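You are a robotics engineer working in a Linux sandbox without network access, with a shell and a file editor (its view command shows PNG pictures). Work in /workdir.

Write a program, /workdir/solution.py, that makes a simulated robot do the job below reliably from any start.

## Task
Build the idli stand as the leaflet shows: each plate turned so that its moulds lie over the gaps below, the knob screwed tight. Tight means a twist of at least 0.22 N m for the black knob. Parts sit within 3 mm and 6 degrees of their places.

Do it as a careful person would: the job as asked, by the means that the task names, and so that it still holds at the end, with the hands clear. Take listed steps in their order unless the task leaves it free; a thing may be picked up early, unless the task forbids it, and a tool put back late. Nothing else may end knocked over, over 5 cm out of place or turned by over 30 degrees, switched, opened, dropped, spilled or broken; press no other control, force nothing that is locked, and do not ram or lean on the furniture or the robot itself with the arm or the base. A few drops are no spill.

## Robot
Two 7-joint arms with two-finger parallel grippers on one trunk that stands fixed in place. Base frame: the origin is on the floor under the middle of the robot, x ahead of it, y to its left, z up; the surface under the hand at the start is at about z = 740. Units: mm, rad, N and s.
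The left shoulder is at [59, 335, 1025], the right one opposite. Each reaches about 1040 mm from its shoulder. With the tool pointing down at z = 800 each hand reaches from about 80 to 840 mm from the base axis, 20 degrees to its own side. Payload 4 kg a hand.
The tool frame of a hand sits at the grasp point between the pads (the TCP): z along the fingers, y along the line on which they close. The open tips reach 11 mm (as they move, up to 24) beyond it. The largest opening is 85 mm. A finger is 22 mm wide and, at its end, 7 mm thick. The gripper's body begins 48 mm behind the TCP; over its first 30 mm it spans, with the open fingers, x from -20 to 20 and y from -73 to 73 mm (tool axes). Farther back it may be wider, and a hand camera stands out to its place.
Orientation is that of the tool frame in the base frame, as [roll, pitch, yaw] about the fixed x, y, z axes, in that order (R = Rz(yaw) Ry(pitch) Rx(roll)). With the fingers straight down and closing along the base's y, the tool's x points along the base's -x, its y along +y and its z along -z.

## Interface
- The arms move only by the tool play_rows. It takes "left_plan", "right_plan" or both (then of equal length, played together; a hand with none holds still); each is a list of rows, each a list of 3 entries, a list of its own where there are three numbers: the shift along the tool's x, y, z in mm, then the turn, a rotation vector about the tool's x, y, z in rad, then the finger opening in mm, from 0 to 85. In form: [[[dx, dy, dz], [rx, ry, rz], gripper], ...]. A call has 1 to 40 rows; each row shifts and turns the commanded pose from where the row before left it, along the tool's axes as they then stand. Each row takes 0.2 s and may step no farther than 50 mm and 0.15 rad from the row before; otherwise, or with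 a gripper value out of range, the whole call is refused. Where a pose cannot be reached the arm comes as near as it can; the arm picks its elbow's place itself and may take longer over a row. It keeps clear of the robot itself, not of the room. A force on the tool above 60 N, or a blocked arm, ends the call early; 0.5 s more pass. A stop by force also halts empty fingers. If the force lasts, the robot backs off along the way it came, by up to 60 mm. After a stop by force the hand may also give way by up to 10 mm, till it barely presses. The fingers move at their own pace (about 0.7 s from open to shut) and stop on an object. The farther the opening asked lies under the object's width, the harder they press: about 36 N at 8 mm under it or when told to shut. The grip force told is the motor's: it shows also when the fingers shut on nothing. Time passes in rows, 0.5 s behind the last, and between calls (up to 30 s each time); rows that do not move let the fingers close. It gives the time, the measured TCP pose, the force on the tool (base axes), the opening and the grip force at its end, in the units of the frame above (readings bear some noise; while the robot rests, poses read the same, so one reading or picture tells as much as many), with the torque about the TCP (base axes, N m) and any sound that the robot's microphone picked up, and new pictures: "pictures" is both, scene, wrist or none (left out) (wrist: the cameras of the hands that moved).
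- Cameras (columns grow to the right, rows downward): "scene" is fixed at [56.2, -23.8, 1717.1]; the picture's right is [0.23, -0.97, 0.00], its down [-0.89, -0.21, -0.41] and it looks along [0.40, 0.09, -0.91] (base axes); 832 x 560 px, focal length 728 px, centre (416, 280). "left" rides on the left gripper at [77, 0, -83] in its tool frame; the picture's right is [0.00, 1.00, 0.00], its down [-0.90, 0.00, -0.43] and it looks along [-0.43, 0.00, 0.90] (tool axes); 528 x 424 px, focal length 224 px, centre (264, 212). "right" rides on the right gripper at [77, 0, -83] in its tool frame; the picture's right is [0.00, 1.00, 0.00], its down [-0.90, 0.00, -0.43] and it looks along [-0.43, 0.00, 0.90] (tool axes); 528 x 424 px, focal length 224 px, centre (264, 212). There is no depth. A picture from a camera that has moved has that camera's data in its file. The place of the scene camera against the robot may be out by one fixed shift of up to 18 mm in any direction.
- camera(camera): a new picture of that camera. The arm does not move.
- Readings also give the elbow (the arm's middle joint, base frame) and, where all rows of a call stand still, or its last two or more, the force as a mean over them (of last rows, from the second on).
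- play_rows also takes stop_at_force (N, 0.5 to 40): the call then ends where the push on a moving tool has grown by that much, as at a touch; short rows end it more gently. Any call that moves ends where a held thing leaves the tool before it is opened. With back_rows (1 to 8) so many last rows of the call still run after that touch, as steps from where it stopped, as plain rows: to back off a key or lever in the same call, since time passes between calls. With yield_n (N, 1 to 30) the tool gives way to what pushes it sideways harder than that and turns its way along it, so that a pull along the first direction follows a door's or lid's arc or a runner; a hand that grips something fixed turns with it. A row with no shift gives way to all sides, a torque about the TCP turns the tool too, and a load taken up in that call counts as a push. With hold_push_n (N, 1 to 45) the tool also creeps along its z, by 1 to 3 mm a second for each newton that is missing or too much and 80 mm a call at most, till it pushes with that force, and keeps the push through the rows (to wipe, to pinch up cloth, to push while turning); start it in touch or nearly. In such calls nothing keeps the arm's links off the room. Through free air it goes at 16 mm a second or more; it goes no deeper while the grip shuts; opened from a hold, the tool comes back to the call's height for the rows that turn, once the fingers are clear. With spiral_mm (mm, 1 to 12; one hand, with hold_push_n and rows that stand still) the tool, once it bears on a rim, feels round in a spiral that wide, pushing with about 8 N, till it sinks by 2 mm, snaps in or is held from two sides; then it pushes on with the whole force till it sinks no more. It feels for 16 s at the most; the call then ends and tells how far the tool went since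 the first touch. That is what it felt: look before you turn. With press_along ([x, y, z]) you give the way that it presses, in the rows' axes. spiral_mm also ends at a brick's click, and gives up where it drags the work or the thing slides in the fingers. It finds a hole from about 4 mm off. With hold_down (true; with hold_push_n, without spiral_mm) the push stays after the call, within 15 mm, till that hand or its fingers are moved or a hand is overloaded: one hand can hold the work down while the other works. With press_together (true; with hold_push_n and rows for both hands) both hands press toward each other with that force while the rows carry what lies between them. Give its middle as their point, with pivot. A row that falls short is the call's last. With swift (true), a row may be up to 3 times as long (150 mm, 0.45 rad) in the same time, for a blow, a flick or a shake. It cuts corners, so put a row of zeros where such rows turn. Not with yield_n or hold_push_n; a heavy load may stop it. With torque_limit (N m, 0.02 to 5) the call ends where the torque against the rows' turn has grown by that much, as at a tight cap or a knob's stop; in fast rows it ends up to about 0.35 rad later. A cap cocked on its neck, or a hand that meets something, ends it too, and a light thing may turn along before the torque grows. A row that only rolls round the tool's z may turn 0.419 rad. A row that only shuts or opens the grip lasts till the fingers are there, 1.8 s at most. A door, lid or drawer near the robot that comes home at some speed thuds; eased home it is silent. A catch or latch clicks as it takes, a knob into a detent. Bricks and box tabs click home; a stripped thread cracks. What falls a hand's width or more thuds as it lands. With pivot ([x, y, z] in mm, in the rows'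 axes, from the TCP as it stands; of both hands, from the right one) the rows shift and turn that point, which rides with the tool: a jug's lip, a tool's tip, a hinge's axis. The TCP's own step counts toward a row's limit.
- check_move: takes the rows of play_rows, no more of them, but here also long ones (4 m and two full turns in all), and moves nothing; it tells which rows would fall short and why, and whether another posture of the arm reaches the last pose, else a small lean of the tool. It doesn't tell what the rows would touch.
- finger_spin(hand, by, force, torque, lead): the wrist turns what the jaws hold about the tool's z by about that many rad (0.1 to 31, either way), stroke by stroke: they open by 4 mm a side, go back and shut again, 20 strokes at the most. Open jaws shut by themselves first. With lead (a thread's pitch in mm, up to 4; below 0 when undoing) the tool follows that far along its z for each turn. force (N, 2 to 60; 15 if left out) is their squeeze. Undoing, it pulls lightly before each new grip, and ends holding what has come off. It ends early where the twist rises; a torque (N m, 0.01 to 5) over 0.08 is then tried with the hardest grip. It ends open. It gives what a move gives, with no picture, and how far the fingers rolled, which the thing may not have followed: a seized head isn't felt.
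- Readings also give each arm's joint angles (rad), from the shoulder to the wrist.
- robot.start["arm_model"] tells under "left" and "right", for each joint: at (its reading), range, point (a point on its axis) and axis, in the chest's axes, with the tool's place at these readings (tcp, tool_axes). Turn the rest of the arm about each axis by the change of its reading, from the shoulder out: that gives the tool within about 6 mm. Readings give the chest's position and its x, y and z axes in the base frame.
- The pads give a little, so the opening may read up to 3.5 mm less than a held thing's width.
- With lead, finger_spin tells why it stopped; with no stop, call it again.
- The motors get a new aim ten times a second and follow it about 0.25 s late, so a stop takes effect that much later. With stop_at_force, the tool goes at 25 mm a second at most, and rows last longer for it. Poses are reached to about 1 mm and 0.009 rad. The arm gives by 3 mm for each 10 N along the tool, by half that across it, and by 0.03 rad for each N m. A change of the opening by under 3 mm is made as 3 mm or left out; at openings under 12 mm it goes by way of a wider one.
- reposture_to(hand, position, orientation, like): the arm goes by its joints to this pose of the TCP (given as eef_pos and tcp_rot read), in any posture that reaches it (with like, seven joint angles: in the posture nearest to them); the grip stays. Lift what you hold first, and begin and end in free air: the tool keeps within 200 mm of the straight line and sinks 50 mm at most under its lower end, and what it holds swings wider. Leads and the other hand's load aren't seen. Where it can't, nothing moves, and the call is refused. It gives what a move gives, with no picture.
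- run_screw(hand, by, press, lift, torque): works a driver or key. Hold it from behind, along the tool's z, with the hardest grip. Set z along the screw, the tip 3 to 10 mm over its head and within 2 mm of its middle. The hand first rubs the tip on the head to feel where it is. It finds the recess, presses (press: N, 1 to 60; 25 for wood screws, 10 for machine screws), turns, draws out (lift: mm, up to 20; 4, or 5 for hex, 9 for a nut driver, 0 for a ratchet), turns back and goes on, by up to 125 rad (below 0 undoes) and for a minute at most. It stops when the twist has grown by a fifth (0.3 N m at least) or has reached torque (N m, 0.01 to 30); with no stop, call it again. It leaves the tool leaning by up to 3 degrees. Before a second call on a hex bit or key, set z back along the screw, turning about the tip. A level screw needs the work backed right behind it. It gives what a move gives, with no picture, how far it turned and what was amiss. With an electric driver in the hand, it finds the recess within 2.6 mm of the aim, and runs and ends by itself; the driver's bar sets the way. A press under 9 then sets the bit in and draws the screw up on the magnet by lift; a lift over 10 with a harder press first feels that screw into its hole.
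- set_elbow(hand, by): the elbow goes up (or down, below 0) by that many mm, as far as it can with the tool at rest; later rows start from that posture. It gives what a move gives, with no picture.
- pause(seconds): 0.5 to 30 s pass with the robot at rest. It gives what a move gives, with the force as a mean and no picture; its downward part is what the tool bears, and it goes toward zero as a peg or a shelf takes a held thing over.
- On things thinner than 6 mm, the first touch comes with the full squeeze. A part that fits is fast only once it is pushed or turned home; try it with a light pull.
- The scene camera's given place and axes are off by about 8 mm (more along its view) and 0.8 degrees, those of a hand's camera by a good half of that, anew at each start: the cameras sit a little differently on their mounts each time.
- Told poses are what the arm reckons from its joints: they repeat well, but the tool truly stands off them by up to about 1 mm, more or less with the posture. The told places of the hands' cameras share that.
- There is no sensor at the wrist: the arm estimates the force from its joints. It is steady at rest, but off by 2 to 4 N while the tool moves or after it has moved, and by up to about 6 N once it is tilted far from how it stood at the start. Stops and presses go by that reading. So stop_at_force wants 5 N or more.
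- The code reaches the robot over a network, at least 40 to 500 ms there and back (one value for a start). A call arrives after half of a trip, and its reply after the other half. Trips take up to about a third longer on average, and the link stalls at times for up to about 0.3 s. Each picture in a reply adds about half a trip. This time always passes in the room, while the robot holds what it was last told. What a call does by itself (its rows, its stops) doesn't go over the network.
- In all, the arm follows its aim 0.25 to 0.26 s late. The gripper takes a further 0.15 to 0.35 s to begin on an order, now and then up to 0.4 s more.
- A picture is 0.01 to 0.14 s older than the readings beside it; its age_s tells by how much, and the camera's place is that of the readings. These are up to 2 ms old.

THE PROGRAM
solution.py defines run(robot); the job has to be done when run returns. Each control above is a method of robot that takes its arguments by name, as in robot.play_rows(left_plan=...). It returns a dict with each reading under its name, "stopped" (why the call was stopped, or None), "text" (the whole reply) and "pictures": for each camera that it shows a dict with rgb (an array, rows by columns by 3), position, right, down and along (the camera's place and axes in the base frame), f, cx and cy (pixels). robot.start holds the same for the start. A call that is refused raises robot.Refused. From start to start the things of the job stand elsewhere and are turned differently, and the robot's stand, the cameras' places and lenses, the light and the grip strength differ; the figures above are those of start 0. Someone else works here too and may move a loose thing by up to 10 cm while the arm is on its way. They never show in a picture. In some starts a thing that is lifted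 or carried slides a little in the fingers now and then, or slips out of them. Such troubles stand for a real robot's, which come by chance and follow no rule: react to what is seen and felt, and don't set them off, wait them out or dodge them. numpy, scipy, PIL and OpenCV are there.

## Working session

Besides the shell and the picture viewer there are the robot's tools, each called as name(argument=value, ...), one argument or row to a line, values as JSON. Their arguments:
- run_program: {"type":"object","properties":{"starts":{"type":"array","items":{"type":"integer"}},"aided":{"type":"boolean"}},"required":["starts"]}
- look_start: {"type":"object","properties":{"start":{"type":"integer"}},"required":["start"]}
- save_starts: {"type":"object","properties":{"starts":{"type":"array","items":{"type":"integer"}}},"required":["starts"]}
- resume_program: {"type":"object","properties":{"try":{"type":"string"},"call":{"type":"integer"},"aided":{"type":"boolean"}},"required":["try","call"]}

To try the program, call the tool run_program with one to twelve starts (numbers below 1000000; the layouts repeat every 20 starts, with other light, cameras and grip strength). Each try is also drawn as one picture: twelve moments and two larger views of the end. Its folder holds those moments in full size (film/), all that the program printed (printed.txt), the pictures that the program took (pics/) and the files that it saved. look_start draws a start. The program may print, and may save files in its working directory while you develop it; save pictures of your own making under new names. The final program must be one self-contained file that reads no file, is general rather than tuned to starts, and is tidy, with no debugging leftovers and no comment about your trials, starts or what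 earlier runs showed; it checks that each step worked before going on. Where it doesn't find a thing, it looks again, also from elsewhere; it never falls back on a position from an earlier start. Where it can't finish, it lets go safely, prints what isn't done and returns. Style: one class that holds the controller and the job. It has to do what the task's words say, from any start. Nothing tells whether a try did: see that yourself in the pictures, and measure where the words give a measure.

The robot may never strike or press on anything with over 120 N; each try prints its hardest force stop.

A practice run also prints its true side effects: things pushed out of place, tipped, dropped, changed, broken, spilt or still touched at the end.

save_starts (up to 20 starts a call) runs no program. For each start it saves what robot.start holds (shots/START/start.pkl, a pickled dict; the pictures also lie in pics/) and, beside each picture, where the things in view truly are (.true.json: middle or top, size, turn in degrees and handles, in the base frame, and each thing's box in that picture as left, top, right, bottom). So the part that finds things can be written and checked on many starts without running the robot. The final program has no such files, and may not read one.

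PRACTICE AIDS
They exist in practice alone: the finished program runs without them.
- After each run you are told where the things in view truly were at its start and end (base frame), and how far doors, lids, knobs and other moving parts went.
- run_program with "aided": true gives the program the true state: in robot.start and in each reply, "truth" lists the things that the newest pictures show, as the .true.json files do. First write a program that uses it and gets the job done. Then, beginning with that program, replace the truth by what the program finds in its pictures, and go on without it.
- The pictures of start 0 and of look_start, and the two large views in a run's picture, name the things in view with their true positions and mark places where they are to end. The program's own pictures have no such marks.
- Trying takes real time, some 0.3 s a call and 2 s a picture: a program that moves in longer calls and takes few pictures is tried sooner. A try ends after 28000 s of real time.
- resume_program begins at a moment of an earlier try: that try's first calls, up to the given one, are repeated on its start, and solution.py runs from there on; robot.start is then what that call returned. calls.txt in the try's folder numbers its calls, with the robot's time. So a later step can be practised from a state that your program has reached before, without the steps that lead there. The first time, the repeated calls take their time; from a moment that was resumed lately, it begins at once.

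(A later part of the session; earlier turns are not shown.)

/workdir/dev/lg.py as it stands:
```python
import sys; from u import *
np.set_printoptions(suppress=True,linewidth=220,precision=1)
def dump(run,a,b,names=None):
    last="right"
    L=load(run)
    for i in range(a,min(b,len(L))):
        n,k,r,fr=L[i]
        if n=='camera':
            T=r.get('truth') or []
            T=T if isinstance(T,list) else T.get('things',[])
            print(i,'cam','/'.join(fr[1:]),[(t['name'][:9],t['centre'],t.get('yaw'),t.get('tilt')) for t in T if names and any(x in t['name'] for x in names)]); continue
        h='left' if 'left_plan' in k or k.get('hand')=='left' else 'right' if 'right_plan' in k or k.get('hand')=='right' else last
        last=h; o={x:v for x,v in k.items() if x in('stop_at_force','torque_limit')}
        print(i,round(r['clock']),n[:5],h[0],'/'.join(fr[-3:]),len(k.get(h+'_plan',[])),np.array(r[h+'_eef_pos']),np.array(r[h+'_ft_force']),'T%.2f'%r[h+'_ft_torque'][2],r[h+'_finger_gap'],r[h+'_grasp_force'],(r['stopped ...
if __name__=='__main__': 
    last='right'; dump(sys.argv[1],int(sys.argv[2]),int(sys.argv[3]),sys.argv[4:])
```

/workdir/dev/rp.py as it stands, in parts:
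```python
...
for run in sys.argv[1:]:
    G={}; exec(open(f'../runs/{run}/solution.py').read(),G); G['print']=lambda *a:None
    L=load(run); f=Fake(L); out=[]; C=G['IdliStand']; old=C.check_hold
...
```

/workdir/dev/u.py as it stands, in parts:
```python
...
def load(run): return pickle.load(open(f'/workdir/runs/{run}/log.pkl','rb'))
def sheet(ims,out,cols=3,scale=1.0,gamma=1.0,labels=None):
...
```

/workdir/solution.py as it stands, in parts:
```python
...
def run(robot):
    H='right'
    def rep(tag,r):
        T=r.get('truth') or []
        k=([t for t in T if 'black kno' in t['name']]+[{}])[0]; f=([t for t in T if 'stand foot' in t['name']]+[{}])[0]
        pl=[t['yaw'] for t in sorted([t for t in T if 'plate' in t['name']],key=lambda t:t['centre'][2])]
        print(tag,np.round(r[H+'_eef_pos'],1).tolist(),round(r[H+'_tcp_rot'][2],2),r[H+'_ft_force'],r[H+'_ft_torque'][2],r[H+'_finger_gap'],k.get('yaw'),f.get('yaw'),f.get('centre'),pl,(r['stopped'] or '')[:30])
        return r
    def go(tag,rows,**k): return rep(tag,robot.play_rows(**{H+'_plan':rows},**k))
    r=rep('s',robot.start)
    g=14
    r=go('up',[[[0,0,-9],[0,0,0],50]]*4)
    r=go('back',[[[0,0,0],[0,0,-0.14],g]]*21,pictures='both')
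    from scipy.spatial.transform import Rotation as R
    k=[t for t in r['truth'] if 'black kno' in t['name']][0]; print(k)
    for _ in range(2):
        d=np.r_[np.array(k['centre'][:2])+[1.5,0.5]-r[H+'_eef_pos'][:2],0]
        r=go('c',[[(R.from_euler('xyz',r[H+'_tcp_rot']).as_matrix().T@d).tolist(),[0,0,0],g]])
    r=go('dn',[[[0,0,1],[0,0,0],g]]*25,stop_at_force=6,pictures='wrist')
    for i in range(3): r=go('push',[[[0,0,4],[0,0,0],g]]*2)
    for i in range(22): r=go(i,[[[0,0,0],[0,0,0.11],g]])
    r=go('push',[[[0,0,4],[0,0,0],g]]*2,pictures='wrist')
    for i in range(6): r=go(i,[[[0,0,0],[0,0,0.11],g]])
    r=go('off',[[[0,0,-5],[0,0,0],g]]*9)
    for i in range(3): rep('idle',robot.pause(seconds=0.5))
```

```bash
cd /workdir && head -26 runs/016_start7/printed.txt | cut -c1-220; ls runs/016_start7/pics
```

```text
s [478.4, 42.9, 921.0] 0.0 [0.4, -0.9, 0.5] -0.18 50.0 -93.0 47.0 [480.0, 43.0, 823.0] [-29.0, -74.0, 59.0, 104.0] 
up [478.4, 42.7, 957.5] 0.0 [0.4, -0.6, -0.5] 0.02 50.0 -93.0 47.0 [480.0, 43.0, 823.0] [-29.0, -74.0, 59.0, 104.0] 
back [478.6, 43.2, 956.7] 2.94 [0.5, -0.3, -1.0] -0.15 14.0 -93.0 47.0 [480.0, 43.0, 823.0] [-29.0, -74.0, 59.0, 104.0] 
{'name': 'black knob', 'centre': [480.0, 43.0, 909.0], 'size': [34.0, 34.0, 31.0], 'yaw': -93.0, 'tilt': 0, 'foot_top_z': [894.0, 925.0]}
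c [481.3, 43.3, 957.0] 2.94 [0.4, -0.4, -0.8] -0.15 14.0 -93.0 47.0 [480.0, 43.0, 823.0] [-29.0, -74.0, 59.0, 104.0] 
c [481.1, 43.3, 957.0] 2.94 [0.4, -0.4, -0.8] -0.16 14.0 -93.0 47.0 [480.0, 43.0, 823.0] [-29.0, -74.0, 59.0, 104.0] 
dn [481.4, 43.4, 949.1] 2.94 [0.2, -1.3, -0.4] -0.22 13.5 -93.0 47.0 [480.0, 43.0, 823.0] [-29.0, -74.0, 59.0, 104.0] stopped in row 13 (right hand)
push [481.4, 43.8, 949.0] 2.94 [-1.8, -3.5, 10.8] -0.21 14.0 -93.0 47.0 [480.0, 43.0, 823.0] [-29.0, -74.0, 59.0, 104.0] 
push [481.4, 44.1, 949.0] 2.94 [-3.7, -4.5, 22.5] -0.24 14.9 -93.0 47.0 [480.0, 43.0, 823.0] [-29.0, -74.0, 59.0, 104.0] 
push [481.5, 44.6, 948.9] 2.94 [-5.8, -6.8, 34.5] -0.21 15.7 -93.0 47.0 [480.0, 43.0, 823.0] [-29.0, -74.0, 59.0, 104.0] 
0 [481.8, 44.6, 948.9] 2.84 [-5.8, -7.0, 34.9] -0.09 15.7 -99.0 47.0 [480.0, 43.0, 823.0] [-29.0, -75.0, 59.0, 103.0] 
1 [481.9, 44.5, 948.9] 2.72 [-6.1, -7.3, 34.6] -0.06 15.7 -106.0 47.0 [480.0, 43.0, 823.0] [-29.0, -75.0, 59.0, 102.0] 
2 [482.1, 44.3, 949.1] 2.62 [-5.8, -7.5, 34.6] -0.08 15.7 -112.0 47.0 [480.0, 43.0, 823.0] [-29.0, -75.0, 58.0, 102.0] 
3 [482.3, 44.2, 949.1] 2.5 [-4.1, -6.4, 34.5] -0.27 15.7 -118.0 47.0 [480.0, 43.0, 823.0] [-29.0, -76.0, 58.0, 101.0] 
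4 [482.4, 44.2, 949.0] 2.4 [-3.9, -6.4, 34.3] -0.01 15.7 -124.0 47.0 [480.0, 43.0, 823.0] [-30.0, -76.0, 57.0, 101.0] 
5 [482.3, 43.9, 949.1] 2.29 [-4.2, -6.1, 34.7] -0.14 15.7 -130.0 47.0 [480.0, 43.0, 823.0] [-30.0, -76.0, 57.0, 101.0] 
6 [482.6, 43.8, 949.1] 2.18 [-5.0, -6.7, 34.8] 0.13 15.7 -136.0 47.0 [480.0, 43.0, 823.0] [-30.0, -76.0, 57.0, 101.0] 
7 [483.9, 43.4, 949.3] 2.07 [-0.5, -0.8, 1.1] -0.35 14.0 -142.0 47.0 [480.0, 44.0, 823.0] [-30.0, -76.0, 57.0, 100.0] stopped in row 1 (right hand):
8 [484.0, 43.3, 949.3] 1.96 [1.0, -1.5, 2.6] -0.18 14.0 -142.0 47.0 [480.0, 44.0, 823.0] [-30.0, -76.0, 57.0, 100.0] 
9 [483.5, 43.7, 949.3] 1.85 [1.0, -1.1, 1.8] -0.19 14.0 -142.0 47.0 [480.0, 44.0, 823.0] [-30.0, -76.0, 57.0, 100.0] 
10 [483.4, 43.6, 949.1] 1.74 [-0.4, -1.0, 2.3] -0.31 14.0 -142.0 47.0 [480.0, 44.0, 823.0] [-30.0, -76.0, 57.0, 100.0] 
11 [483.5, 43.3, 949.1] 1.63 [0.8, -0.9, 2.1] -0.13 14.0 -142.0 47.0 [480.0, 44.0, 823.0] [-30.0, -76.0, 57.0, 100.0] 
12 [483.2, 44.0, 949.3] 1.51 [0.0, -1.1, 2.2] -0.02 14.0 -142.0 47.0 [480.0, 44.0, 823.0] [-30.0, -76.0, 57.0, 100.0] 
13 [483.6, 44.1, 949.4] 1.41 [0.8, -1.1, 1.9] 0.02 14.0 -142.0 47.0 [480.0, 44.0, 823.0] [-30.0, -76.0, 57.0, 100.0] 
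14 [483.8, 43.6, 949.4] 1.3 [0.8, -1.7, 3.1] -0.08 13.5 -142.0 47.0 [480.0, 44.0, 823.0] [-30.0, -76.0, 57.0, 100.0] 
15 [484.0, 43.4, 949.4] 1.19 [0.1, -1.7, 2.5] -0.14 13.5 -142.0 47.0 [480.0, 44.0, 823.0] [-30.0, -76.0, 57.0, 100.0] 
643_right.json
643_right.png
643_scene.json
643_scene.png
646_right.json
646_right.png
672_right.json
672_right.png
```

```bash
cd /workdir && grep -n "^7 " runs/016_start7/printed.txt | cut -c1-600; tail -45 runs/016_start7/calls.txt | cut -c1-400 | head -24; cd dev; python - <<'E'
from u import *
ims=[np.array(Image.open(f'/workdir/runs/016_start7/pics/{n}_right.png').convert('RGB'))[130:400,130:400] for n in (643,646)]
sheet(ims,'o.png',2,2.6,0.7)
E
```

```text
18:7 [483.9, 43.4, 949.3] 2.07 [-0.5, -0.8, 1.1] -0.35 14.0 -142.0 47.0 [480.0, 44.0, 823.0] [-30.0, -76.0, 57.0, 100.0] stopped in row 1 (right hand):
586 829.6 s play_rows
587 830.4 s play_rows
588 832.3 s play_rows
589 834.3 s play_rows
590 835.7 s play_rows
591 840.5 s play_rows
592 841.6 s play_rows
593 842.4 s play_rows
594 845.7 s play_rows
595 846.7 s play_rows
596 847.7 s play_rows
597 848.7 s play_rows
598 849.5 s play_rows
599 850.5 s play_rows
600 851.2 s play_rows
601 852.0 s play_rows
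602 852.9 s play_rows
603 853.7 s play_rows
604 854.5 s play_rows
605 856.1 s play_rows
606 856.9 s play_rows
607 857.7 s play_rows
608 858.5 s play_rows
609 859.3 s play_rows
```

View /workdir/dev/o.png

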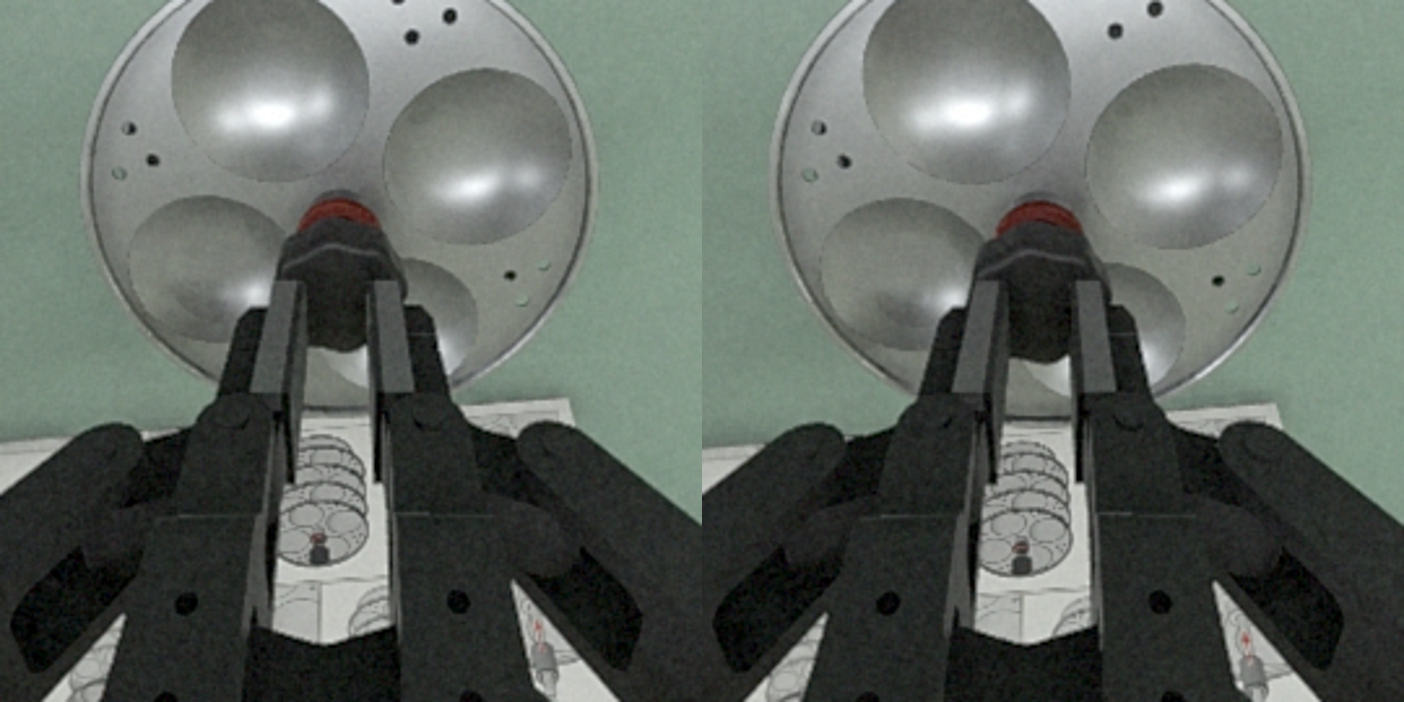

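```bash
cd /workdir && python - <<'E'
s=open('solution.py').read()
s=s.replace("(r['stopped'] or '')[:30]","(r['stopped'] or '')[:300]")
a=s.index("    for i in range(22)")
s=s[:a]+'''    for i in range(20):
        r=go(i,[[[0,0,0],[0,0,0.11],g]])
        if r['stopped']: r=go('push',[[[0,0,4],[0,0,0],g]]*6)
    r=go('off',[[[0,0,-5],[0,0,0],g]]*9)
'''
s=s.replace(",pictures='wrist'","").replace("pictures='both'","pictures='wrist'")
open('solution.py','w').write(s)
E
```

```text
(no output)
```

resume_program(
  try="015_start7",
  call=589,
  aided=true,
)

```text
start 7: the program ran to its end; ended at 879 s after 33 calls; force stops 0; side effects: none; picture: runs/017_start7/film.png
truly, at the start (base frame, mm): idli stand foot middle [455.0, 15.0, 823.0], turned 86.0 degrees; spacer sleeve middle [586.0, 70.0, 751.0], turned 68.0 degrees; idli plate middle [359.0, 259.0, 752.0], turned 97.0 degrees; spacer sleeve middle [353.0, -3.0, 751.0], turned -156.0 degrees; idli plate middle [353.0, -219.0, 752.0], turned 161.0 degrees; spacer sleeve middle [223.0, -81.0, 751.0], turned 95.0 degrees; idli plate middle [555.0, 205.0, 752.0], turned 2.0 degrees; spacer sleeve middle [325.0, 107.0, 751.0], turned -30.0 degrees; idli plate middle [530.0, -205.0, 752.0], turned 128.0 degrees; red washer middle [610.0, -46.0, 742.0], turned 103.0 degrees; black knob middle [292.0, -24.0, 755.0], turned -58.0 degrees; chilli chutney middle [480.0, -431.0, 757.0], turned -65.0 degrees; samosa middle [400.0, -430.0, 757.0], turned 21.0 degrees; steel tray middle [395.0, -470.0, 745.0], turned 90.0 degrees; samosa middle [316.0, -430.0, 757.0], turned 7.0 degrees; mint chutney middle [480.0, -509.0, 757.0], turned -90.0 degrees
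truly, at the end (base frame, mm): idli plate middle [481.0, 45.0, 774.0], turned -30.0 degrees; idli plate middle [482.0, 45.0, 876.0], turned 100.0 degrees; idli plate middle [482.0, 45.0, 808.0], turned -77.0 degrees; idli plate middle [482.0, 45.0, 842.0], turned 56.0 degrees; red washer middle [482.0, 45.0, 891.0], turned 90.0 degrees; black knob middle [481.0, 45.0, 909.0], turned -150.0 degrees; fennel cup middle [290.0, 490.0, 761.0], turned 170.0 degrees; leaflet middle [778.0, -69.0, 873.0], turned -96.0 degrees; turmeric cup middle [298.0, 582.0, 761.0], turned 130.0 degrees; spice tin lid middle [465.0, 490.0, 756.0], turned 90.0 degrees; mustard cup middle [290.0, 674.0, 761.0], turned 90.0 degrees; spice tin middle [465.0, 720.0, 766.0], turned 90.0 degrees
 101.0] 
6 [482.5, 43.9, 949.0] 2.18 [-5.2, -6.7, 35.4] 0.17 15.7 -137.0 None None [-29.0, -76.0, 57.0, 101.0] 
7 [482.6, 43.8, 949.0] 2.07 [-5.4, -7.4, 36.0] 0.18 15.9 -143.0 None None [-30.0, -76.0, 57.0, 101.0] 
8 [483.0, 43.3, 949.1] 1.96 [-3.5, -6.7, 34.6] 0.02 15.9 -146.0 None None [-30.0, -76.0, 57.0, 101.0] 
9 [483.4, 42.8, 949.1] 1.85 [-2.4, -7.1, 35.2] 0.18 15.7 -149.0 None None [-30.0, -76.0, 57.0, 101.0] 
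10 [484.9, 42.4, 949.3] 1.74 [0.3, -0.8, 0.5] -0.01 14.0 -150.0 None None [-30.0, -76.0, 57.0, 101.0] stopped in row 1 (right hand): the held thing left the tool; the commanded pose is now the measured one
push [485.7, 42.5, 949.1] 1.74 [-4.3, -7.1, 34.5] 0.07 15.7 -150.0 None None [-30.0, -76.0, 57.0, 101.0] 
11 [486.3, 41.9, 949.1] 1.64 [-3.5, -8.8, 35.1] 0.2 15.1 -150.0 None None [-30.0, -76.0, 57.0, 100.0] 
12 [487.2, 41.1, 949.0] 1.53 [-3.6, -9.7, 37.2] 0.19 14.9 -150.0 None None [-30.0, -76.0, 57.0, 100.0] 
13 [485.8, 41.0, 948.6] 1.42 [-6.1, -11.1, 36.6] 0.07 16.5 -150.0 None None [-30.0, -76.0, 57.0, 100.0] 
14 [486.4, 41.7, 949.4] 1.31 [0.5, -1.1, 1.4] -0.05 14.0 -150.0 None None [-30.0, -77.0, 57.0, 100.0] stopped in row 1 (right hand): the held thing left the tool; the commanded pose is now the measured one
push [486.8, 41.6, 949.1] 1.3 [-4.3, -6.7, 35.4] -0.03 14.9 -150.0 None None [-30.0, -77.0, 57.0, 100.0] 
15 [485.7, 41.5, 948.4] 1.2 [-8.2, -8.3, 37.0] -0.01 16.7 -150.0 None None [-30.0, -77.0, 57.0, 100.0] 
16 [486.7, 41.3, 949.4] 1.09 [0.2, -2.4, 2.9] -0.29 14.0 -150.0 None None [-30.0, -77.0, 57.0, 100.0] stopped in row 1 (right hand): the held thing left the tool; the commanded pose is now the measured one
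push [485.1, 42.5, 948.8] 1.09 [-8.1, -8.7, 36.3] -0.31 16.7 -150.0 None None [-30.0, -77.0, 57.0, 100.0] 
17 [486.1, 42.7, 949.4] 0.98 [0.2, -1.1, 1.7] 0.01 14.0 -150.0 None None [-30.0, -77.0, 57.0, 100.0] stopped in row 1 (right hand): the held thing left the tool; the commanded pose is now the measured one
push [484.6, 44.6, 949.3] 0.98 [-9.2, -7.5, 37.0] 0.01 6.8 -150.0 None None [-30.0, -77.0, 57.0, 100.0] 
18 [486.3, 44.7, 949.0] 0.88 [-6.7, -5.2, 36.8] -0.04 8.1 -150.0 None None [-30.0, -77.0, 56.0, 100.0] 
19 [487.9, 44.8, 948.7] 0.77 [-5.0, -4.5, 33.7] -0.04 14.9 -150.0 None None [-30.0, -77.0, 56.0, 100.0] 
off [485.9, 43.0, 957.6] 0.77 [0.3, -0.2, 0.1] -0.19 14.9 -150.0 None None [-30.0, -77.0, 56.0, 100.0] stopped in row 7 (right hand): the held thing left the tool; the commanded pose is now the measured one
```

```bash
cd /workdir/dev && cat > k2.py <<'E'
import sys; from u import *
def rel(run,a=0,b=10**9):
    L=load(run); prev=None; tot=0; out=[]
    for i,(n,k,r,fr) in enumerate(L):
        if 'screw_knob' not in fr or n=='camera': continue
        T=r.get('truth') or []
        kn=[t for t in T if 'black kno' in t['name']]; st=[t for t in T if 'stand foot' in t['name']]
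        pl=sorted([t for t in T if 'plate' in t['name']],key=lambda t:t['centre'][2])
        h='left' if 'left_plan' in k else 'right'
        if 'turn_knob' in fr and len(k[h+'_plan'])<3 and a<=i<b:
            out.append((i,kn[0]['yaw'] if kn else np.nan,st[0]['yaw'] if st else np.nan,pl[0]['yaw'] if pl else np.nan,r[h+'_ft_torque'][2],r[h+'_ft_force'][2],r[h+'_finger_gap']))
    return np.array(out)
if __name__=='__main__':
    for row in rel(sys.argv[1],int(sys.argv[2]),int(sys.argv[3])): print(int(row[0]),row[1:4],'rel',(row[1]-row[2]+180)%360-180,row[4:])
E
python k2.py 015_start7 597 690; python k2.py 015_start19 760 790
```

```text
598 [-99.  47. -29.] rel -146.0 [3.00e-02 1.86e+01 3.35e+01]
599 [-106.   47.  -29.] rel -153.0 [ 0.05 17.   33.5 ]
600 [-112.   47.  -29.] rel -159.0 [ 0.06 17.6  33.5 ]
601 [-119.   47.  -29.] rel -166.0 [-3.00e-02  1.78e+01  3.35e+01]
602 [-125.   47.  -29.] rel -172.0 [ 0.07 17.9  33.5 ]
603 [-130.   47.  -29.] rel -177.0 [ 0.07 17.4  33.5 ]
604 [-136.   47.  -29.] rel 177.0 [ 0.15 16.5  33.5 ]
605 [-139.   46.  -30.] rel 175.0 [ 0.17 14.4  33.5 ]
606 [-143.   45.  -31.] rel 172.0 [ 0.18 14.2  33.5 ]
607 [-148.   44.  -32.] rel 168.0 [ 0.12 12.7  33.5 ]
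608 [-153.   44.  -32.] rel 163.0 [-0.1 10.8 33.2]
609 [-158.   43.  -33.] rel 159.0 [ 0.2 11.7 33.2]
610 [-164.   39.  -37.] rel 157.0 [ 0.16  9.8  33.2 ]
611 [-168.   39.  -37.] rel 153.0 [ 0.09  9.5  33.2 ]
612 [-172.   38.  -39.] rel 150.0 [ 0.23  7.8  33.5 ]
613 [-174.   38.  -39.] rel 148.0 [ 0.21  8.3  33.5 ]
614 [-176.   36.  -40.] rel 148.0 [ 0.2  7.8 33.5]
615 [-180.   33.  -44.] rel 147.0 [ 0.22  7.3  33.2 ]
616 [175.  27. -49.] rel 148.0 [ 0.08  7.1  33.2 ]
617 [169.  22. -54.] rel 147.0 [ 0.1  7.3 33.2]
618 [163.  16. -60.] rel 147.0 [ 0.06  7.2  33.2 ]
619 [157.  11. -66.] rel 146.0 [ 0.1  7.3 33.2]
620 [151.   5. -71.] rel 146.0 [ 0.22  7.5  33.2 ]
621 [145.  -1. -77.] rel 146.0 [ 0.22  6.   33.2 ]
622 [139.  -7. -83.] rel 146.0 [ 0.08  6.6  33.2 ]
623 [133. -12. -89.] rel 145.0 [ 0.16  7.1  33.2 ]
624 [127. -18. -95.] rel 145.0 [1.00e-02 5.60e+00 3.32e+01]
625 [ 121.  -24. -101.] rel 145.0 [ 0.22  5.9  33.2 ]
637 [ 121.  -24. -101.] rel 145.0 [-0.09 15.9  33.5 ]
638 [ 120.  -24. -101.] rel 144.0 [ 0.19 13.1  33.2 ]
639 [ 120.  -24. -101.] rel 144.0 [ 0.  12.3 33.5]
640 [ 119.  -25. -101.] rel 144.0 [ 0.14 10.6  33.5 ]
641 [ 119.  -25. -102.] rel 144.0 [ 0.2  9.5 33.2]
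642 [ 115.  -29. -105.] rel 144.0 [1.00e-02 7.00e+00 3.32e+01]
643 [ 109.  -34. -111.] rel 143.0 [ 0.15  7.   33.2 ]
644 [ 103.  -40. -117.] rel 143.0 [ 0.16  6.8  33.2 ]
645 [  97.  -46. -123.] rel 143.0 [ 0.26  6.9  33.2 ]
646 [  91.  -52. -129.] rel 143.0 [ 0.05  6.7  33.2 ]
647 [  85.  -57. -134.] rel 142.0 [ 0.18  6.9  33.2 ]
648 [  79.  -63. -140.] rel 142.0 [ 0.26  7.5  33.2 ]
649 [  74.  -69. -145.] rel 143.0 [-0.06  8.   33.2 ]
650 [  67.  -75. -151.] rel 142.0 [-0.11  6.7  33.2 ]
651 [  61.  -80. -157.] rel 141.0 [ 0.08  6.7  33.2 ]
652 [  55.  -86. -163.] rel 141.0 [ 0.07  5.7  33.2 ]
653 [  49.  -92. -169.] rel 141.0 [ 0.09  5.4  33.2 ]
654 [  43.  -98. -175.] rel 141.0 [-0.07  5.8  33.5 ]
655 [  37. -104.  179.] rel 141.0 [-0.19  5.1  33.5 ]
656 [  31. -110.  173.] rel 141.0 [ 0.14  6.5  33.5 ]
657 [  24. -116.  167.] rel 140.0 [ 0.04  6.7  33.5 ]
658 [  19. -122.  161.] rel 141.0 [ 0.11  6.8  33.5 ]
659 [  12. -128.  155.] rel 140.0 [ 0.1  6.6 33.5]
660 [   6. -134.  149.] rel 140.0 [ 0.21  6.2  33.5 ]
661 [   0. -140.  143.] rel 140.0 [ 0.13  5.2  33.5 ]
662 [  -6. -146.  137.] rel 140.0 [ 0.09  5.4  33.5 ]
663 [ -12. -152.  131.] rel 140.0 [-0.15  5.3  33.5 ]
664 [ -18. -157.  126.] rel 139.0 [ 0.18  4.3  33.5 ]
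675 [ -18. -157.  126.] rel 139.0 [ 0.18 15.1  33.5 ]
676 [ -18. -157.  126.] rel 139.0 [ 0.25 13.   33.2 ]
677 [ -23. -161.  122.] rel 138.0 [ 0.08 10.6  33.5 ]
678 [ -23. -161.  122.] rel 138.0 [ 0.   8.  33.5]
679 [ -23. -162.  121.] rel 139.0 [ 0.14  8.1  33.2 ]
680 [ -27. -166.  117.] rel 139.0 [ 0.06  7.9  33.2 ]
681 [ -33. -171.  112.] rel 138.0 [ 0.08  7.8  33.2 ]
682 [ -39. -177.  106.] rel 138.0 [ 0.08  7.6  33.2 ]
683 [-44. 178. 101.] rel 138.0 [-0.19  6.7  33.2 ]
684 [-50. 172.  95.] rel 138.0 [ 0.08  6.2  33.2 ]
685 [-56. 167.  90.] rel 137.0 [ 0.05  6.3  33.5 ]
686 [-62. 161.  84.] rel 137.0 [-3.00e-02  6.60e+00  3.35e+01]
687 [-68. 155.  78.] rel 137.0 [3.00e-02 7.60e+00 3.35e+01]
688 [-74. 149.  72.] rel 137.0 [-2.00e-02  7.40e+00  3.35e+01]
689 [-80. 143.  66.] rel 137.0 [ 0.09  7.   33.5 ]
767 [ 70.  88. 175.] rel -18.0 [ 0.33 33.2  33.7 ]
768 [ 63.  88. 175.] rel -25.0 [ 0.36 32.9  33.7 ]
769 [ 57.  88. 175.] rel -31.0 [ 0.32 30.6  33.7 ]
770 [ 51.  88. 175.] rel -37.0 [ 0.21 30.5  33.7 ]
771 [ 44.  88. 175.] rel -44.0 [ 0.34 30.4  33.7 ]
772 [ 38.  88. 175.] rel -50.0 [ 0.42 30.5  33.7 ]
773 [ 32.  88. 175.] rel -56.0 [ 0.42 30.9  33.7 ]
774 [ 25.  88. 175.] rel -63.0 [ 0.51 31.1  33.7 ]
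775 [ 19.  88. 175.] rel -69.0 [ 0.66 31.   33.7 ]
776 [ 13.  88. 175.] rel -75.0 [ 0.64 30.9  33.7 ]
777 [  7.  88. 175.] rel -81.0 [ 0.53 30.7  33.7 ]
778 [  0.  88. 175.] rel -88.0 [ 0.52 29.9  33.7 ]
779 [ -6.  88. 175.] rel -94.0 [ 0.57 30.4  33.7 ]
780 [-11.  88. 174.] rel -99.0 [ 0.56 28.3  33.7 ]
```

```bash
cd /workdir/dev && python lg.py 015_start19 757 768 | cut -c1-150; grep turn_knob ../runs/015_start19/notes.txt | awk '{print $3,$4,$5}' | awk '{if($1>1)print; else {s+=$2;n++; if(n%14==0){print "small",s/14,$3; s=0}}}'; cd ..; cat > solution.py <<'E'
import numpy as np
def run(robot):
    s=robot.start
    H='left' if s['left_finger_gap']<80 else 'right'
    def tr(r):
        T=r.get('truth') or []
        k=([t for t in T if 'black kno' in t['name']]+[{}])[0]; f=([t for t in T if 'stand foot' in t['name']]+[{}])[0]
        return k.get('yaw'),f.get('yaw')
    def go(rows,**k): return robot.play_rows(**{H+'_plan':rows},**k)
    def stroke(tag,push,n=14):
        g=50 if push is None else 0
        go([[[0,0,0],[0,0,0],g]])
        if push: go([[[0,0,push/5],[0,0,0],g]]*5)
        R=[]
        for i in range(n):
            r=go([[[0,0,0],[0,0,0.112],g]]); R.append((r[H+'_ft_torque'][2],r[H+'_ft_force'][2],*tr(r),np.hypot(*r[H+'_ft_force'][:2])))
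        R=np.array(R,float)
        print(tag,push,'T %.3f +- %.3f P %.1f lat %.1f'%(R[2:,0].mean(),R[2:,0].std()/np.sqrt(n-2),R[2:,1].mean(),R[2:,4].mean()),'stand',R[[0,-1],3],'rel',((R[:,2]-R[:,3]+180)%360-180)[[0,-1]])
        if tag=='tight': print(R[:,0].tolist(),((R[:,2]-R[:,3]+180)%360-180).tolist())
        if push: go([[[0,0,-push/5],[0,0,0],g]]*5)
        go([[[0,0,0],[0,0,0],50]]); go([[[0,0,0],[0,0,-0.112],50]]*n)
    stroke('air',None); stroke('air',None)
    stroke('tight',19)
    for p in (0,4,8,0,4,None,None): stroke('spin',p)
E
```

```text
757 1154 play_ r screw_knob/turn_knob/move 1 [454.2   2.1 930.6] [-2.   0.8 27.7] T0.28 33.7 41.8 
758 1155 play_ r release_knob/shift_by/move 5 [454.4   2.3 930.6] [0.  1.7 0.2] T0.23 33.7 41.9 
759 1156 play_ r screw_knob/release_knob/grip 1 [454.6   2.3 930.6] [0.2 1.3 0.2] T0.14 49.5 0.1 
760 1162 play_ r screw_knob/take_knob/move 26 [454.4   2.1 931.2] [-0.6  0.7 -1.2] T0.33 49.5 0.0 
761 1163 pause r screw_knob/take_knob/look 0 [454.2   2.2 931.1] [-0.6  0.7 -1.2] T0.33 49.5 0.0 
762 cam screw_knob/take_knob/look []
763 1166 play_ r screw_knob/take_knob/grip 1 [454.3   2.3 931.7] [-1.   0.7  1.8] T0.38 33.7 41.3 
764 1167 play_ r take_knob/shift_by/move 5 [454.2   2.5 931.7] [-6.8 -6.8 34.8] T0.39 33.7 41.2 
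765 1168 play_ r take_knob/shift_by/move 1 [454.1   2.4 931.6] [-3.4 -2.8 33.5] T0.37 33.7 41.6 
766 1169 play_ r take_knob/shift_by/move 1 [454.1   2.3 931.6] [-1.5 -0.5 33.2] T0.36 33.7 41.8 
767 1170 play_ r screw_knob/turn_knob/move 1 [454.1   2.3 931.5] [-1.3  0.  33.2] T0.33 33.7 41.3 
3.14 0.23 3.4
3.14 0.26 4.2
3.14 0.24 4.1
3.14 0.37 4.9
3.14 0.21 3.4
3.14 0.38 2.8
3.14 0.17 4.6
3.14 0.27 5.3
3.14 0.17 5.4
small 0.170714 30.3
small 0.23 27.0
small 0.225 30.4
small 0.158571 27.2
small 0.124286 28.5
small 0.166429 27.7
small 0.456429 28.3
```

resume_program(
  try="015_start19",
  call=762,
  aided=true,
)

```text
start 19: the program ran to its end; ended at 1351 s after 178 calls; force stops 0; side effects: none; picture: runs/018_start19/film.png
truly, at the start (base frame, mm): idli stand foot middle [455.0, 0.0, 823.0], turned 90.0 degrees; spacer sleeve middle [585.0, -4.0, 751.0], turned -62.0 degrees; idli plate middle [329.0, 270.0, 752.0], turned -172.0 degrees; spacer sleeve middle [353.0, -50.0, 751.0], turned 172.0 degrees; idli plate middle [334.0, -198.0, 752.0], turned 158.0 degrees; spacer sleeve middle [322.0, 103.0, 751.0], turned 13.0 degrees; idli plate middle [522.0, 212.0, 752.0], turned 91.0 degrees; spacer sleeve middle [574.0, 98.0, 751.0], turned -27.0 degrees; idli plate middle [550.0, -200.0, 752.0], turned 176.0 degrees; red washer middle [265.0, -48.0, 742.0], turned -109.0 degrees; black knob middle [354.0, 31.0, 755.0], turned 87.0 degrees; spice tin lid middle [465.0, 490.0, 756.0], turned 90.0 degrees; fennel cup middle [290.0, 490.0, 761.0], turned 170.0 degrees; leaflet middle [789.0, -52.0, 873.0], turned -99.0 degrees; chilli chutney middle [480.0, -431.0, 757.0], turned -65.0 degrees; samosa middle [400.0, -430.0,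 757.0], turned 21.0 degrees
truly, at the end (base frame, mm): idli stand foot middle [455.0, 3.0, 823.0], turned 15.0 degrees; spacer sleeve middle [455.0, 4.0, 797.0], turned -160.0 degrees; idli plate middle [454.0, 3.0, 876.0], turned 50.0 degrees; spacer sleeve middle [455.0, 4.0, 763.0], turned 123.0 degrees; idli plate middle [454.0, 3.0, 808.0], turned 144.0 degrees; spacer sleeve middle [455.0, 3.0, 831.0], turned -97.0 degrees; idli plate middle [454.0, 3.0, 842.0], turned 7.0 degrees; spacer sleeve middle [454.0, 3.0, 865.0], turned -99.0 degrees; idli plate middle [454.0, 3.0, 774.0], turned 101.0 degrees; red washer middle [454.0, 3.0, 891.0], turned 168.0 degrees; black knob middle [455.0, 3.0, 909.0], turned -91.0 degrees; fennel cup middle [290.0, 490.0, 761.0], turned 170.0 degrees; turmeric cup middle [298.0, 582.0, 761.0], turned 130.0 degrees; spice tin lid middle [465.0, 490.0, 756.0], turned 90.0 degrees; leaflet middle [789.0, -52.0, 873.0], turned -99.0 degrees; spice tin middle [465.0, 720.0, 766.0], turned 90.0 degrees
air None T 0.154 +- 0.025 P -0.3 lat 0.8 stand [88. 88.] rel [-12. -12.]
air None T 0.136 +- 0.026 P 0.2 lat 0.9 stand [88. 88.] rel [-12. -12.]
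tight 19 T 0.517 +- 0.033 P 31.9 lat 6.6 stand [88. 87.] rel [-18. -95.]
[0.05, 0.14, 0.3, 0.37, 0.39, 0.52, 0.54, 0.47, 0.59, 0.65, 0.65, 0.68, 0.54, 0.51] [-18.0, -25.0, -31.0, -37.0, -43.0, -50.0, -56.0, -62.0, -69.0, -75.0, -81.0, -88.0, -92.0, -95.0]
spin 0 T 0.249 +- 0.029 P 0.2 lat 1.1 stand [81. -1.] rel [-95. -96.]
spin 4 T 0.410 +- 0.014 P 9.5 lat 1.4 stand [ -7. -82.] rel [ -96. -101.]
spin 8 T 0.397 +- 0.024 P 13.0 lat 1.2 stand [ -87. -168.] rel [-102. -104.]
spin 0 T 0.178 +- 0.018 P 0.3 lat 0.8 stand [-174.  103.] rel [-104. -104.]
spin 4 T 0.349 +- 0.025 P 6.8 lat 0.8 stand [97. 15.] rel [-104. -105.]
spin None T 0.164 +- 0.020 P -0.0 lat 0.9 stand [15. 15.] rel [-106. -106.]
spin None T 0.202 +- 0.025 P -0.2 lat 0.7 stand [15. 15.] rel [-106. -106.]
```

```bash
cd /workdir/dev && cat > k3.py <<'E'
import sys; from u import *
np.set_printoptions(suppress=True,linewidth=200,precision=2)
allp=[]
for run in sys.argv[1:]:
    L=load(run); rows=[]; grip=0; rel0=None; hand_turn=0; tot=0; last=None; off=None
    for i,(n,k,r,fr) in enumerate(L):
        if 'screw_knob' not in fr: continue
        T=r.get('truth') or []
        kn=[t for t in T if 'black kno' in t['name']]; st=[t for t in T if 'stand foot' in t['name']]
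        pl=sorted([t for t in T if 'plate' in t['name']],key=lambda t:t['centre'][2])
        if not kn: continue
        if st: sy=st[0]['yaw']; off=sy-pl[0]['yaw'] if pl and pl[0]['centre'][2]<780 else off
        elif pl and pl[0]['centre'][2]<780: sy=pl[0]['yaw']+(off or 0)
        else: continue
        rel=kn[0]['yaw']-sy
        if last is not None:
            d=(last-rel+60)%360-60
            tot+=d
        last=rel
        if 'turn_knob' in fr:
            h='left' if 'left_plan' in k else 'right'; grip=r[h+'_grasp_force']
            if len(k[h+'_plan'])<3: rows.append((tot-2160,r[h+'_ft_torque'][2],r[h+'_ft_force'][2],sy))
    R=np.array(rows); base=R[(R[:,0]<-15),1].mean()
    print(run,'grip',grip,'end %.0f'%(tot-2160),'base %.2f sd %.2f'%(base,R[(R[:,0]<-15),1].std()),'P0 %.0f'%R[0,2])
    S=R[(R[:,0]>-30)][:22]
    print(' ang',S[:,0]); print(' tq ',S[:,1]-base); print(' P  ',S[:,2].round())
E
python k3.py 015_start1 015_start11 015_start13 015_start18 015_start19 015_start7
```

```text
015_start1 grip 31.8 end 32 base 0.15 sd 0.05 P0 26
 ang [-26. -20. -14.  -7.  -1.   5.  11.  15.  20.  24.  29.  32.]
 tq  [-0.01  0.1   0.1   0.16  0.27  0.13  0.17  0.25  0.28  0.36  0.27  0.44]
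 P   [21. 28. 27. 27. 27. 26. 27. 26. 22. 22. 22. 20.]
015_start11 grip 35.2 end 39 base 0.14 sd 0.08 P0 19
 ang [-26. -19. -13.  -6.   0.   6.  12.  19.  25.  31.  36.  37.  38.  39.]
 tq  [-0.01  0.03  0.08  0.04  0.19  0.11  0.18  0.31  0.36  0.38  0.42  0.36  0.59  0.46]
 P   [21. 21. 21. 21. 19. 17. 17. 17. 18. 18. 19. 19. 18. 18.]
015_start13 grip 38.0 end 35 base 0.03 sd 0.09 P0 30
 ang [-27. -20. -14.  -8.  -1.   5.  11.  17.  24.  30.  35.]
 tq  [-0.08 -0.01 -0.07  0.1   0.11  0.18  0.26  0.29  0.27  0.24  0.35]
 P   [31. 31. 32. 32. 32. 33. 31. 32. 32. 32. 33.]
015_start18 grip 27.8 end 38 base 0.05 sd 0.07 P0 24
 ang [-27. -21. -14.  -8.  -2.   4.   9.  14.  18.  24.  24.  26.  29.  33.  35.  38.]
 tq  [-0.02  0.05  0.02  0.08  0.    0.05  0.15  0.25  0.26  0.25  0.24  0.36  0.37  0.28  0.31  0.42]
 P   [22. 22. 20. 20. 24. 23. 22. 22. 22. 21. 20. 16. 15. 16. 15. 15.]
015_start19 grip 40.2 end 83 base 0.18 sd 0.08 P0 31
 ang [-29. -23. -17. -10.  -4.   2.   9.  15.  21.  28.  34.  40.  47.  53.  59.  65.  72.  78.  83.]
 tq  [ 0.04 -0.06 -0.05  0.03  0.1   0.15  0.18  0.14  0.03  0.16  0.24  0.24  0.33  0.48  0.46  0.35  0.34  0.39  0.38]
 P   [28. 27. 28. 28. 28. 33. 33. 31. 30. 30. 30. 31. 31. 31. 31. 31. 30. 30. 28.]
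015_start7 grip 22.5 end 60 base -0.06 sd 0.11 P0 17
 ang [-26. -20. -13.  -7.  -2.   4.   6.   9.  13.  18.  22.  24.  28.  31.  33.  33.  34.  33.  34.  34.  35.  35.]
 tq  [ 0.11  0.12  0.03  0.13  0.13  0.21  0.23  0.24  0.18 -0.04  0.26  0.22  0.15  0.29  0.27  0.26  0.28  0.14  0.16  0.12  0.16  0.28]
 P   [17. 18. 18. 18. 17. 16. 14. 14. 13. 11. 12. 10. 10.  8.  8.  8.  7.  7.  7.  7.  7.  8.]
```

```bash
cd /workdir/dev && cat > k4.py <<'E'
import sys,glob; from u import *
for run in sys.argv[1:]:
    try: L=load(run)
    except Exception: continue
    out=[]; last=None
    for i,(n,k,r,fr) in enumerate(L):
        if not any('knob' in f or 'screw' in f for f in fr): continue
        T=r.get('truth') or []
        pl=sorted([t for t in T if 'plate' in t['name']],key=lambda t:t['centre'][2])
        if n=='camera' and len(pl)==4:
            y=np.array([t['yaw'] for t in pl]); out.append(((np.diff(y))%90-45).astype(int).tolist())
    print(run,out[0] if out else None,out[-5:])
E
python k4.py $(cd ../runs; ls -d 011* 012* 015*)
```

```text
011_start1 None []
011_start11 [0, 0, 0] [[0, 1, 0], [0, 0, 1], [0, 0, 0], [0, 1, 0], [0, 0, 0]]
011_start2 [0, 0, 0] [[0, 1, 0], [0, 1, -1], [0, -1, 0], [0, -1, 0], [0, 0, -1]]
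011_start3 [0, 0, -1] [[0, 0, 0], [0, 0, -1], [0, -1, 0], [0, -1, -1], [-1, 0, -1]]
011_start4 [0, 0, 1] [[0, 1, 0], [0, 0, 0], [0, 0, 0], [0, 0, -1], [0, -1, 0]]
011_start5 [0, -1, 0] [[0, -1, 0], [0, -1, 0], [0, 0, 0], [-1, -1, -1], [-1, -1, -1]]
012_start10 [0, 0, 1] [[0, 0, 0], [0, 0, 0], [1, 0, 0], [0, -1, 0], [-1, 0, -1]]
012_start11 [0, 0, 0] [[0, 0, 0], [-1, 0, -1], [0, -1, -1], [-1, 0, -1], [0, 0, -1]]
012_start12 [0, 0, 0] [[0, 0, 0], [0, 1, -1], [0, 0, 0], [0, -1, 0], [0, -1, 0]]
012_start13 [0, 0, 0] [[1, 0, 0], [0, 0, 0], [1, -1, 0], [-1, 0, -1], [-1, 0, -1]]
012_start14 [0, 0, 0] [[0, 0, 0], [0, 0, 0], [0, 0, 0], [-1, 0, -1], [0, -1, 0]]
012_start15 [0, 0, -1] [[0, 0, 0], [0, 0, 0], [0, 0, -1], [0, 0, -1], [0, -1, -1]]
012_start16 [0, 0, 0] [[0, 0, 0], [-1, 0, -1], [0, -1, -1], [-1, -1, 0], [0, -1, -1]]
012_start17 [0, 0, 0] [[0, 0, 0], [0, 0, 0], [0, 0, 0], [-1, 0, -1], [0, -1, 0]]
012_start6 [0, 0, 0] [[0, 0, 0], [0, 0, 0], [0, 0, 0], [0, -1, 0], [-1, -1, 0]]
012_start7 None []
012_start8 [0, 0, 0] [[0, 0, -1], [0, 0, 0], [0, 0, 0], [0, 0, -1], [-1, 0, -1]]
012_start9 [0, 0, 0] [[0, 0, 0], [0, 0, 0], [0, 0, 0], [-1, 0, 0], [0, -1, 0]]
015_start1 [0, 0, 0] [[0, 0, 0], [0, 0, 0], [0, -1, 1], [-1, -1, -1], [-2, -1, -1]]
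015_start11 [0, -1, 0] [[-1, 0, 0], [0, -1, 0], [0, -1, 0], [-1, -2, -1], [-1, -2, -2]]
015_start13 [0, 0, 0] [[0, 0, 0], [0, 0, 0], [0, 0, -1], [-1, -1, -2], [-2, -1, -2]]
015_start18 [0, 0, 1] [[0, 0, 0], [0, 0, 0], [0, 0, 0], [-1, -1, -1], [-1, -1, -2]]
015_start19 [0, 0, 0] [[0, 0, 0], [0, 0, 0], [1, 0, -1], [-1, -1, -2], [-2, -1, -2]]
015_start7 [0, 0, 0] [[-2, -2, -2], [-2, -3, -2], [-3, -2, -3], [-3, -3, -2], [-3, -3, -2]]
```

```bash
cd /workdir && grep -n "def screw_knob" -B42 -A42 runs/012_start8/solution.py | cut -c1-160
```

```text
860-            if not self.move_aside(crowded[0][0], [crowded[0][1]]):
861-                self.survey()
862-
863-    def plan_strokes(self):
864-        """The hand, its lean, its first yaw and the stroke with which the knob is best turned."""
865-        point, options = self.seat_for("knob")[0], []
866-        for hand in HANDS:
867-            for lean, stroke in STROKES:
868-                hold, yaws = holding_point("knob", lean), SIDE[hand] * np.arange(0.4, 4.0, 0.2) + stroke / 2
869-                paths = [[pose_for(point + [0, 0, up], hold, yaw - share * stroke, lean)
870-                          for up, share in ((45, 0), (0, 0), (0, 0.33), (0, 0.67), (0, 1))] for yaw in yaws]
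871-                rooms = np.array([min(clearance(pose, 50, self.clutter) for pose in path) for path in paths])
872-                costs = (self.strains(hand, paths) + 5 / (rooms + 1) + abs(lean) + 0.03 * np.abs(yaws - stroke / 2)
873-                         + 0.1 * (hand != self.working))
874-                options += [(cost, hand, lean, yaw, stroke) for cost, yaw in zip(costs, yaws)]
875-        return min(options)[1:]
876-
877-    def press(self, hand, depth):
878-        """Push down by the arm's give, and ease off what that pushes sideways."""
879-        before = np.array(self.state[hand + "_ft_force"])
880-        self.shift_by(hand, [0, 0, -depth], step=4)
881-        for _ in range(2):
882-            sideways = (self.state[hand + "_ft_force"] - before) * [1, 1, 0]
883-            if np.linalg.norm(sideways) > 3:
884-                self.shift_by(hand, 0.3 * sideways)
885-
886-    def turn_knob(self, hand, hold, stroke, depth):
887-        """One stroke of the knob, pushing so that the stand does not turn along.  True if the twist ended it."""
888-        self.grip(hand, 0)
889-        if not self.holds(hand, "knob"):
890-            raise RuntimeError("the knob is not on the rod")
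891-        self.press(hand, depth)
892-        pressed = self.state[hand + "_ft_force"], self.state[hand + "_ft_torque"][2]
893-        axis, (yaw, lean) = self.aim[hand][:3] + self.aim_axes[hand] @ hold, self.aim[hand][3:]
894-        poses = [pose_for(axis, hold, yaw - turn, lean) for turn in np.linspace(0, stroke, int(stroke / 0.12) + 1)[1:]]
895-        self.move(hand, *poses, torque_limit=TIGHT)
896-        tight = "torque" in (self.state["stopped"] or "")
897-        print("stroke", round(yaw - self.aim[hand][3], 2), pressed, self.state[hand + "_ft_force"], self.state[hand + "_ft_torque"][2], self.top[:2].round()
898-        self.shift_by(hand, self.measured(hand)[0] - self.aim[hand][:3], step=4)
899-        self.grip(hand, PARTS["knob"].width + OPEN_BY)
900-        return tight
901-
902:    def screw_knob(self):
903-        """Screw the knob down till two strokes in a row are ended by its twist."""
904-        hand, lean, yaw, stroke = self.plan_strokes()
905-        hold, point = holding_point("knob", lean), self.seat_for("knob")[0]
906-        self.use(hand)
907-        self.opening[hand] = PARTS["knob"].width + OPEN_BY
908-        self.travel(hand, pose_for(point + [0, 0, 45], hold, yaw, lean))
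909-        seen = locate(self.look(hand), "knob", np.r_[point, 0, 0, 0], 5, sure=0.25)
910-        yaw = yaw if seen is None else flat_yaw("knob", seen, yaw)
911-        stops = 0
912-        for turns in np.arange(0, 10, stroke / (2 * np.pi)):
913-            point = np.r_[self.top[:2], self.table + self.seat + max(THREAD - turns, 0)]
914-            # The torque reading jumps when the wrist reverses, so it reverses before the grip.
915-            self.move(hand, pose_for(point, hold, yaw + 0.1, lean))
916-            self.move(hand, pose_for(point, hold, yaw, lean))
917-            self.see_stand(self.look(hand))
918-            self.bring(hand, hold, np.r_[self.top[:2], point[2]])
919-            near_seat = turns >= FREE_TURNS
920-            stops = stops + 1 if self.turn_knob(hand, hold, stroke, 11 if near_seat else 3) and near_seat else 0
921-            if stops == 2:
922-                return
923-        raise RuntimeError("the knob did not get tight")
924-
925-    # --------------------------------------------------------------------------------------- job
926-
927-    def build(self):
928-        for hand in HANDS:
929-            self.park(hand)
930-        self.survey()
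931-        self.table = np.mean([self.calibrate(hand) for hand in HANDS[::-1]])
932-        print("table", round(self.table, 1))
933-        self.survey()
934-        while self.to_do:
935-            self.add(self.to_do[0])
936-            if len(self.to_do) == len(STEPS) - 1:
937-                self.make_room()
938-        self.screw_knob()
939-
940-    def run(self):
941-        try:
942-            self.build()
943-            print("The idli stand is built and its knob is tight.")
944-        except (RuntimeError, self.robot.Refused) as trouble:
```

```bash
cd /workdir && cat > solution.py <<'E'
import numpy as np
def run(robot):
    H='right'
    def go(rows,**k): return robot.play_rows(**{H+'_plan':rows},**k)
    go([[[0,0,-5],[0,0,0],50]]*2)
    for i in range(16):
        r=go([[[0,0,0],[0,0,0],0]]); r=robot.pause(seconds=0.5)
        k=[t for t in r['truth'] if 'black kno' in t['name']][0]
        print(round((np.degrees(r[H+'_tcp_rot'][2])-k['yaw'])%45,1),r[H+'_finger_gap'],r[H+'_grasp_force'],k['yaw'])
        go([[[0,0,0],[0,0,0],50]]); go([[[0,0,0],[0,0,-0.065],50]])
E
```

```text
(no output)
```

resume_program(
  try="015_start7",
  call=589,
  aided=true,
)

```text
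start 7: the program ran to its end; ended at 912 s after 65 calls; force stops 0; side effects: none; picture: runs/019_start7/film.png
truly, at the start (base frame, mm): idli stand foot middle [455.0, 15.0, 823.0], turned 86.0 degrees; spacer sleeve middle [586.0, 70.0, 751.0], turned 68.0 degrees; idli plate middle [359.0, 259.0, 752.0], turned 97.0 degrees; spacer sleeve middle [353.0, -3.0, 751.0], turned -156.0 degrees; idli plate middle [353.0, -219.0, 752.0], turned 161.0 degrees; spacer sleeve middle [223.0, -81.0, 751.0], turned 95.0 degrees; idli plate middle [555.0, 205.0, 752.0], turned 2.0 degrees; spacer sleeve middle [325.0, 107.0, 751.0], turned -30.0 degrees; idli plate middle [530.0, -205.0, 752.0], turned 128.0 degrees; red washer middle [610.0, -46.0, 742.0], turned 103.0 degrees; black knob middle [292.0, -24.0, 755.0], turned -58.0 degrees; chilli chutney middle [480.0, -431.0, 757.0], turned -65.0 degrees; samosa middle [400.0, -430.0, 757.0], turned 21.0 degrees; steel tray middle [395.0, -470.0, 745.0], turned 90.0 degrees; samosa middle [316.0, -430.0, 757.0], turned 7.0 degrees; mint chutney middle [480.0, -509.0, 757.0], turned -90.0 degrees
truly, at the end (base frame, mm): idli plate middle [479.0, 43.0, 774.0], turned -29.0 degrees; idli plate middle [480.0, 43.0, 876.0], turned 104.0 degrees; idli plate middle [479.0, 43.0, 808.0], turned -75.0 degrees; idli plate middle [480.0, 43.0, 842.0], turned 59.0 degrees; red washer middle [480.0, 43.0, 891.0], turned 93.0 degrees; black knob middle [479.0, 43.0, 909.0], turned -93.0 degrees; leaflet middle [778.0, -69.0, 873.0], turned -96.0 degrees; fennel cup middle [290.0, 490.0, 761.0], turned 170.0 degrees; turmeric cup middle [298.0, 582.0, 761.0], turned 130.0 degrees; spice tin lid middle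 [465.0, 490.0, 756.0], turned 90.0 degrees; mustard cup middle [290.0, 674.0, 761.0], turned 90.0 degrees; spice tin middle [465.0, 720.0, 766.0], turned 90.0 degrees
3.2 33.5 21.8 -93.0
6.9 33.5 21.6 -93.0
10.5 33.5 21.7 -93.0
14.1 33.5 22.0 -93.0
18.1 34.0 21.8 -93.0
21.5 33.5 22.0 -93.0
25.6 33.5 22.2 -93.0
29.2 33.5 21.8 -93.0
32.7 33.5 21.9 -93.0
36.5 34.0 21.7 -93.0
40.5 33.5 21.5 -93.0
43.8 33.5 21.7 -93.0
2.8 33.5 22.0 -93.0
6.4 33.5 21.5 -93.0
10.1 34.0 21.3 -93.0
13.8 33.5 21.5 -93.0
```

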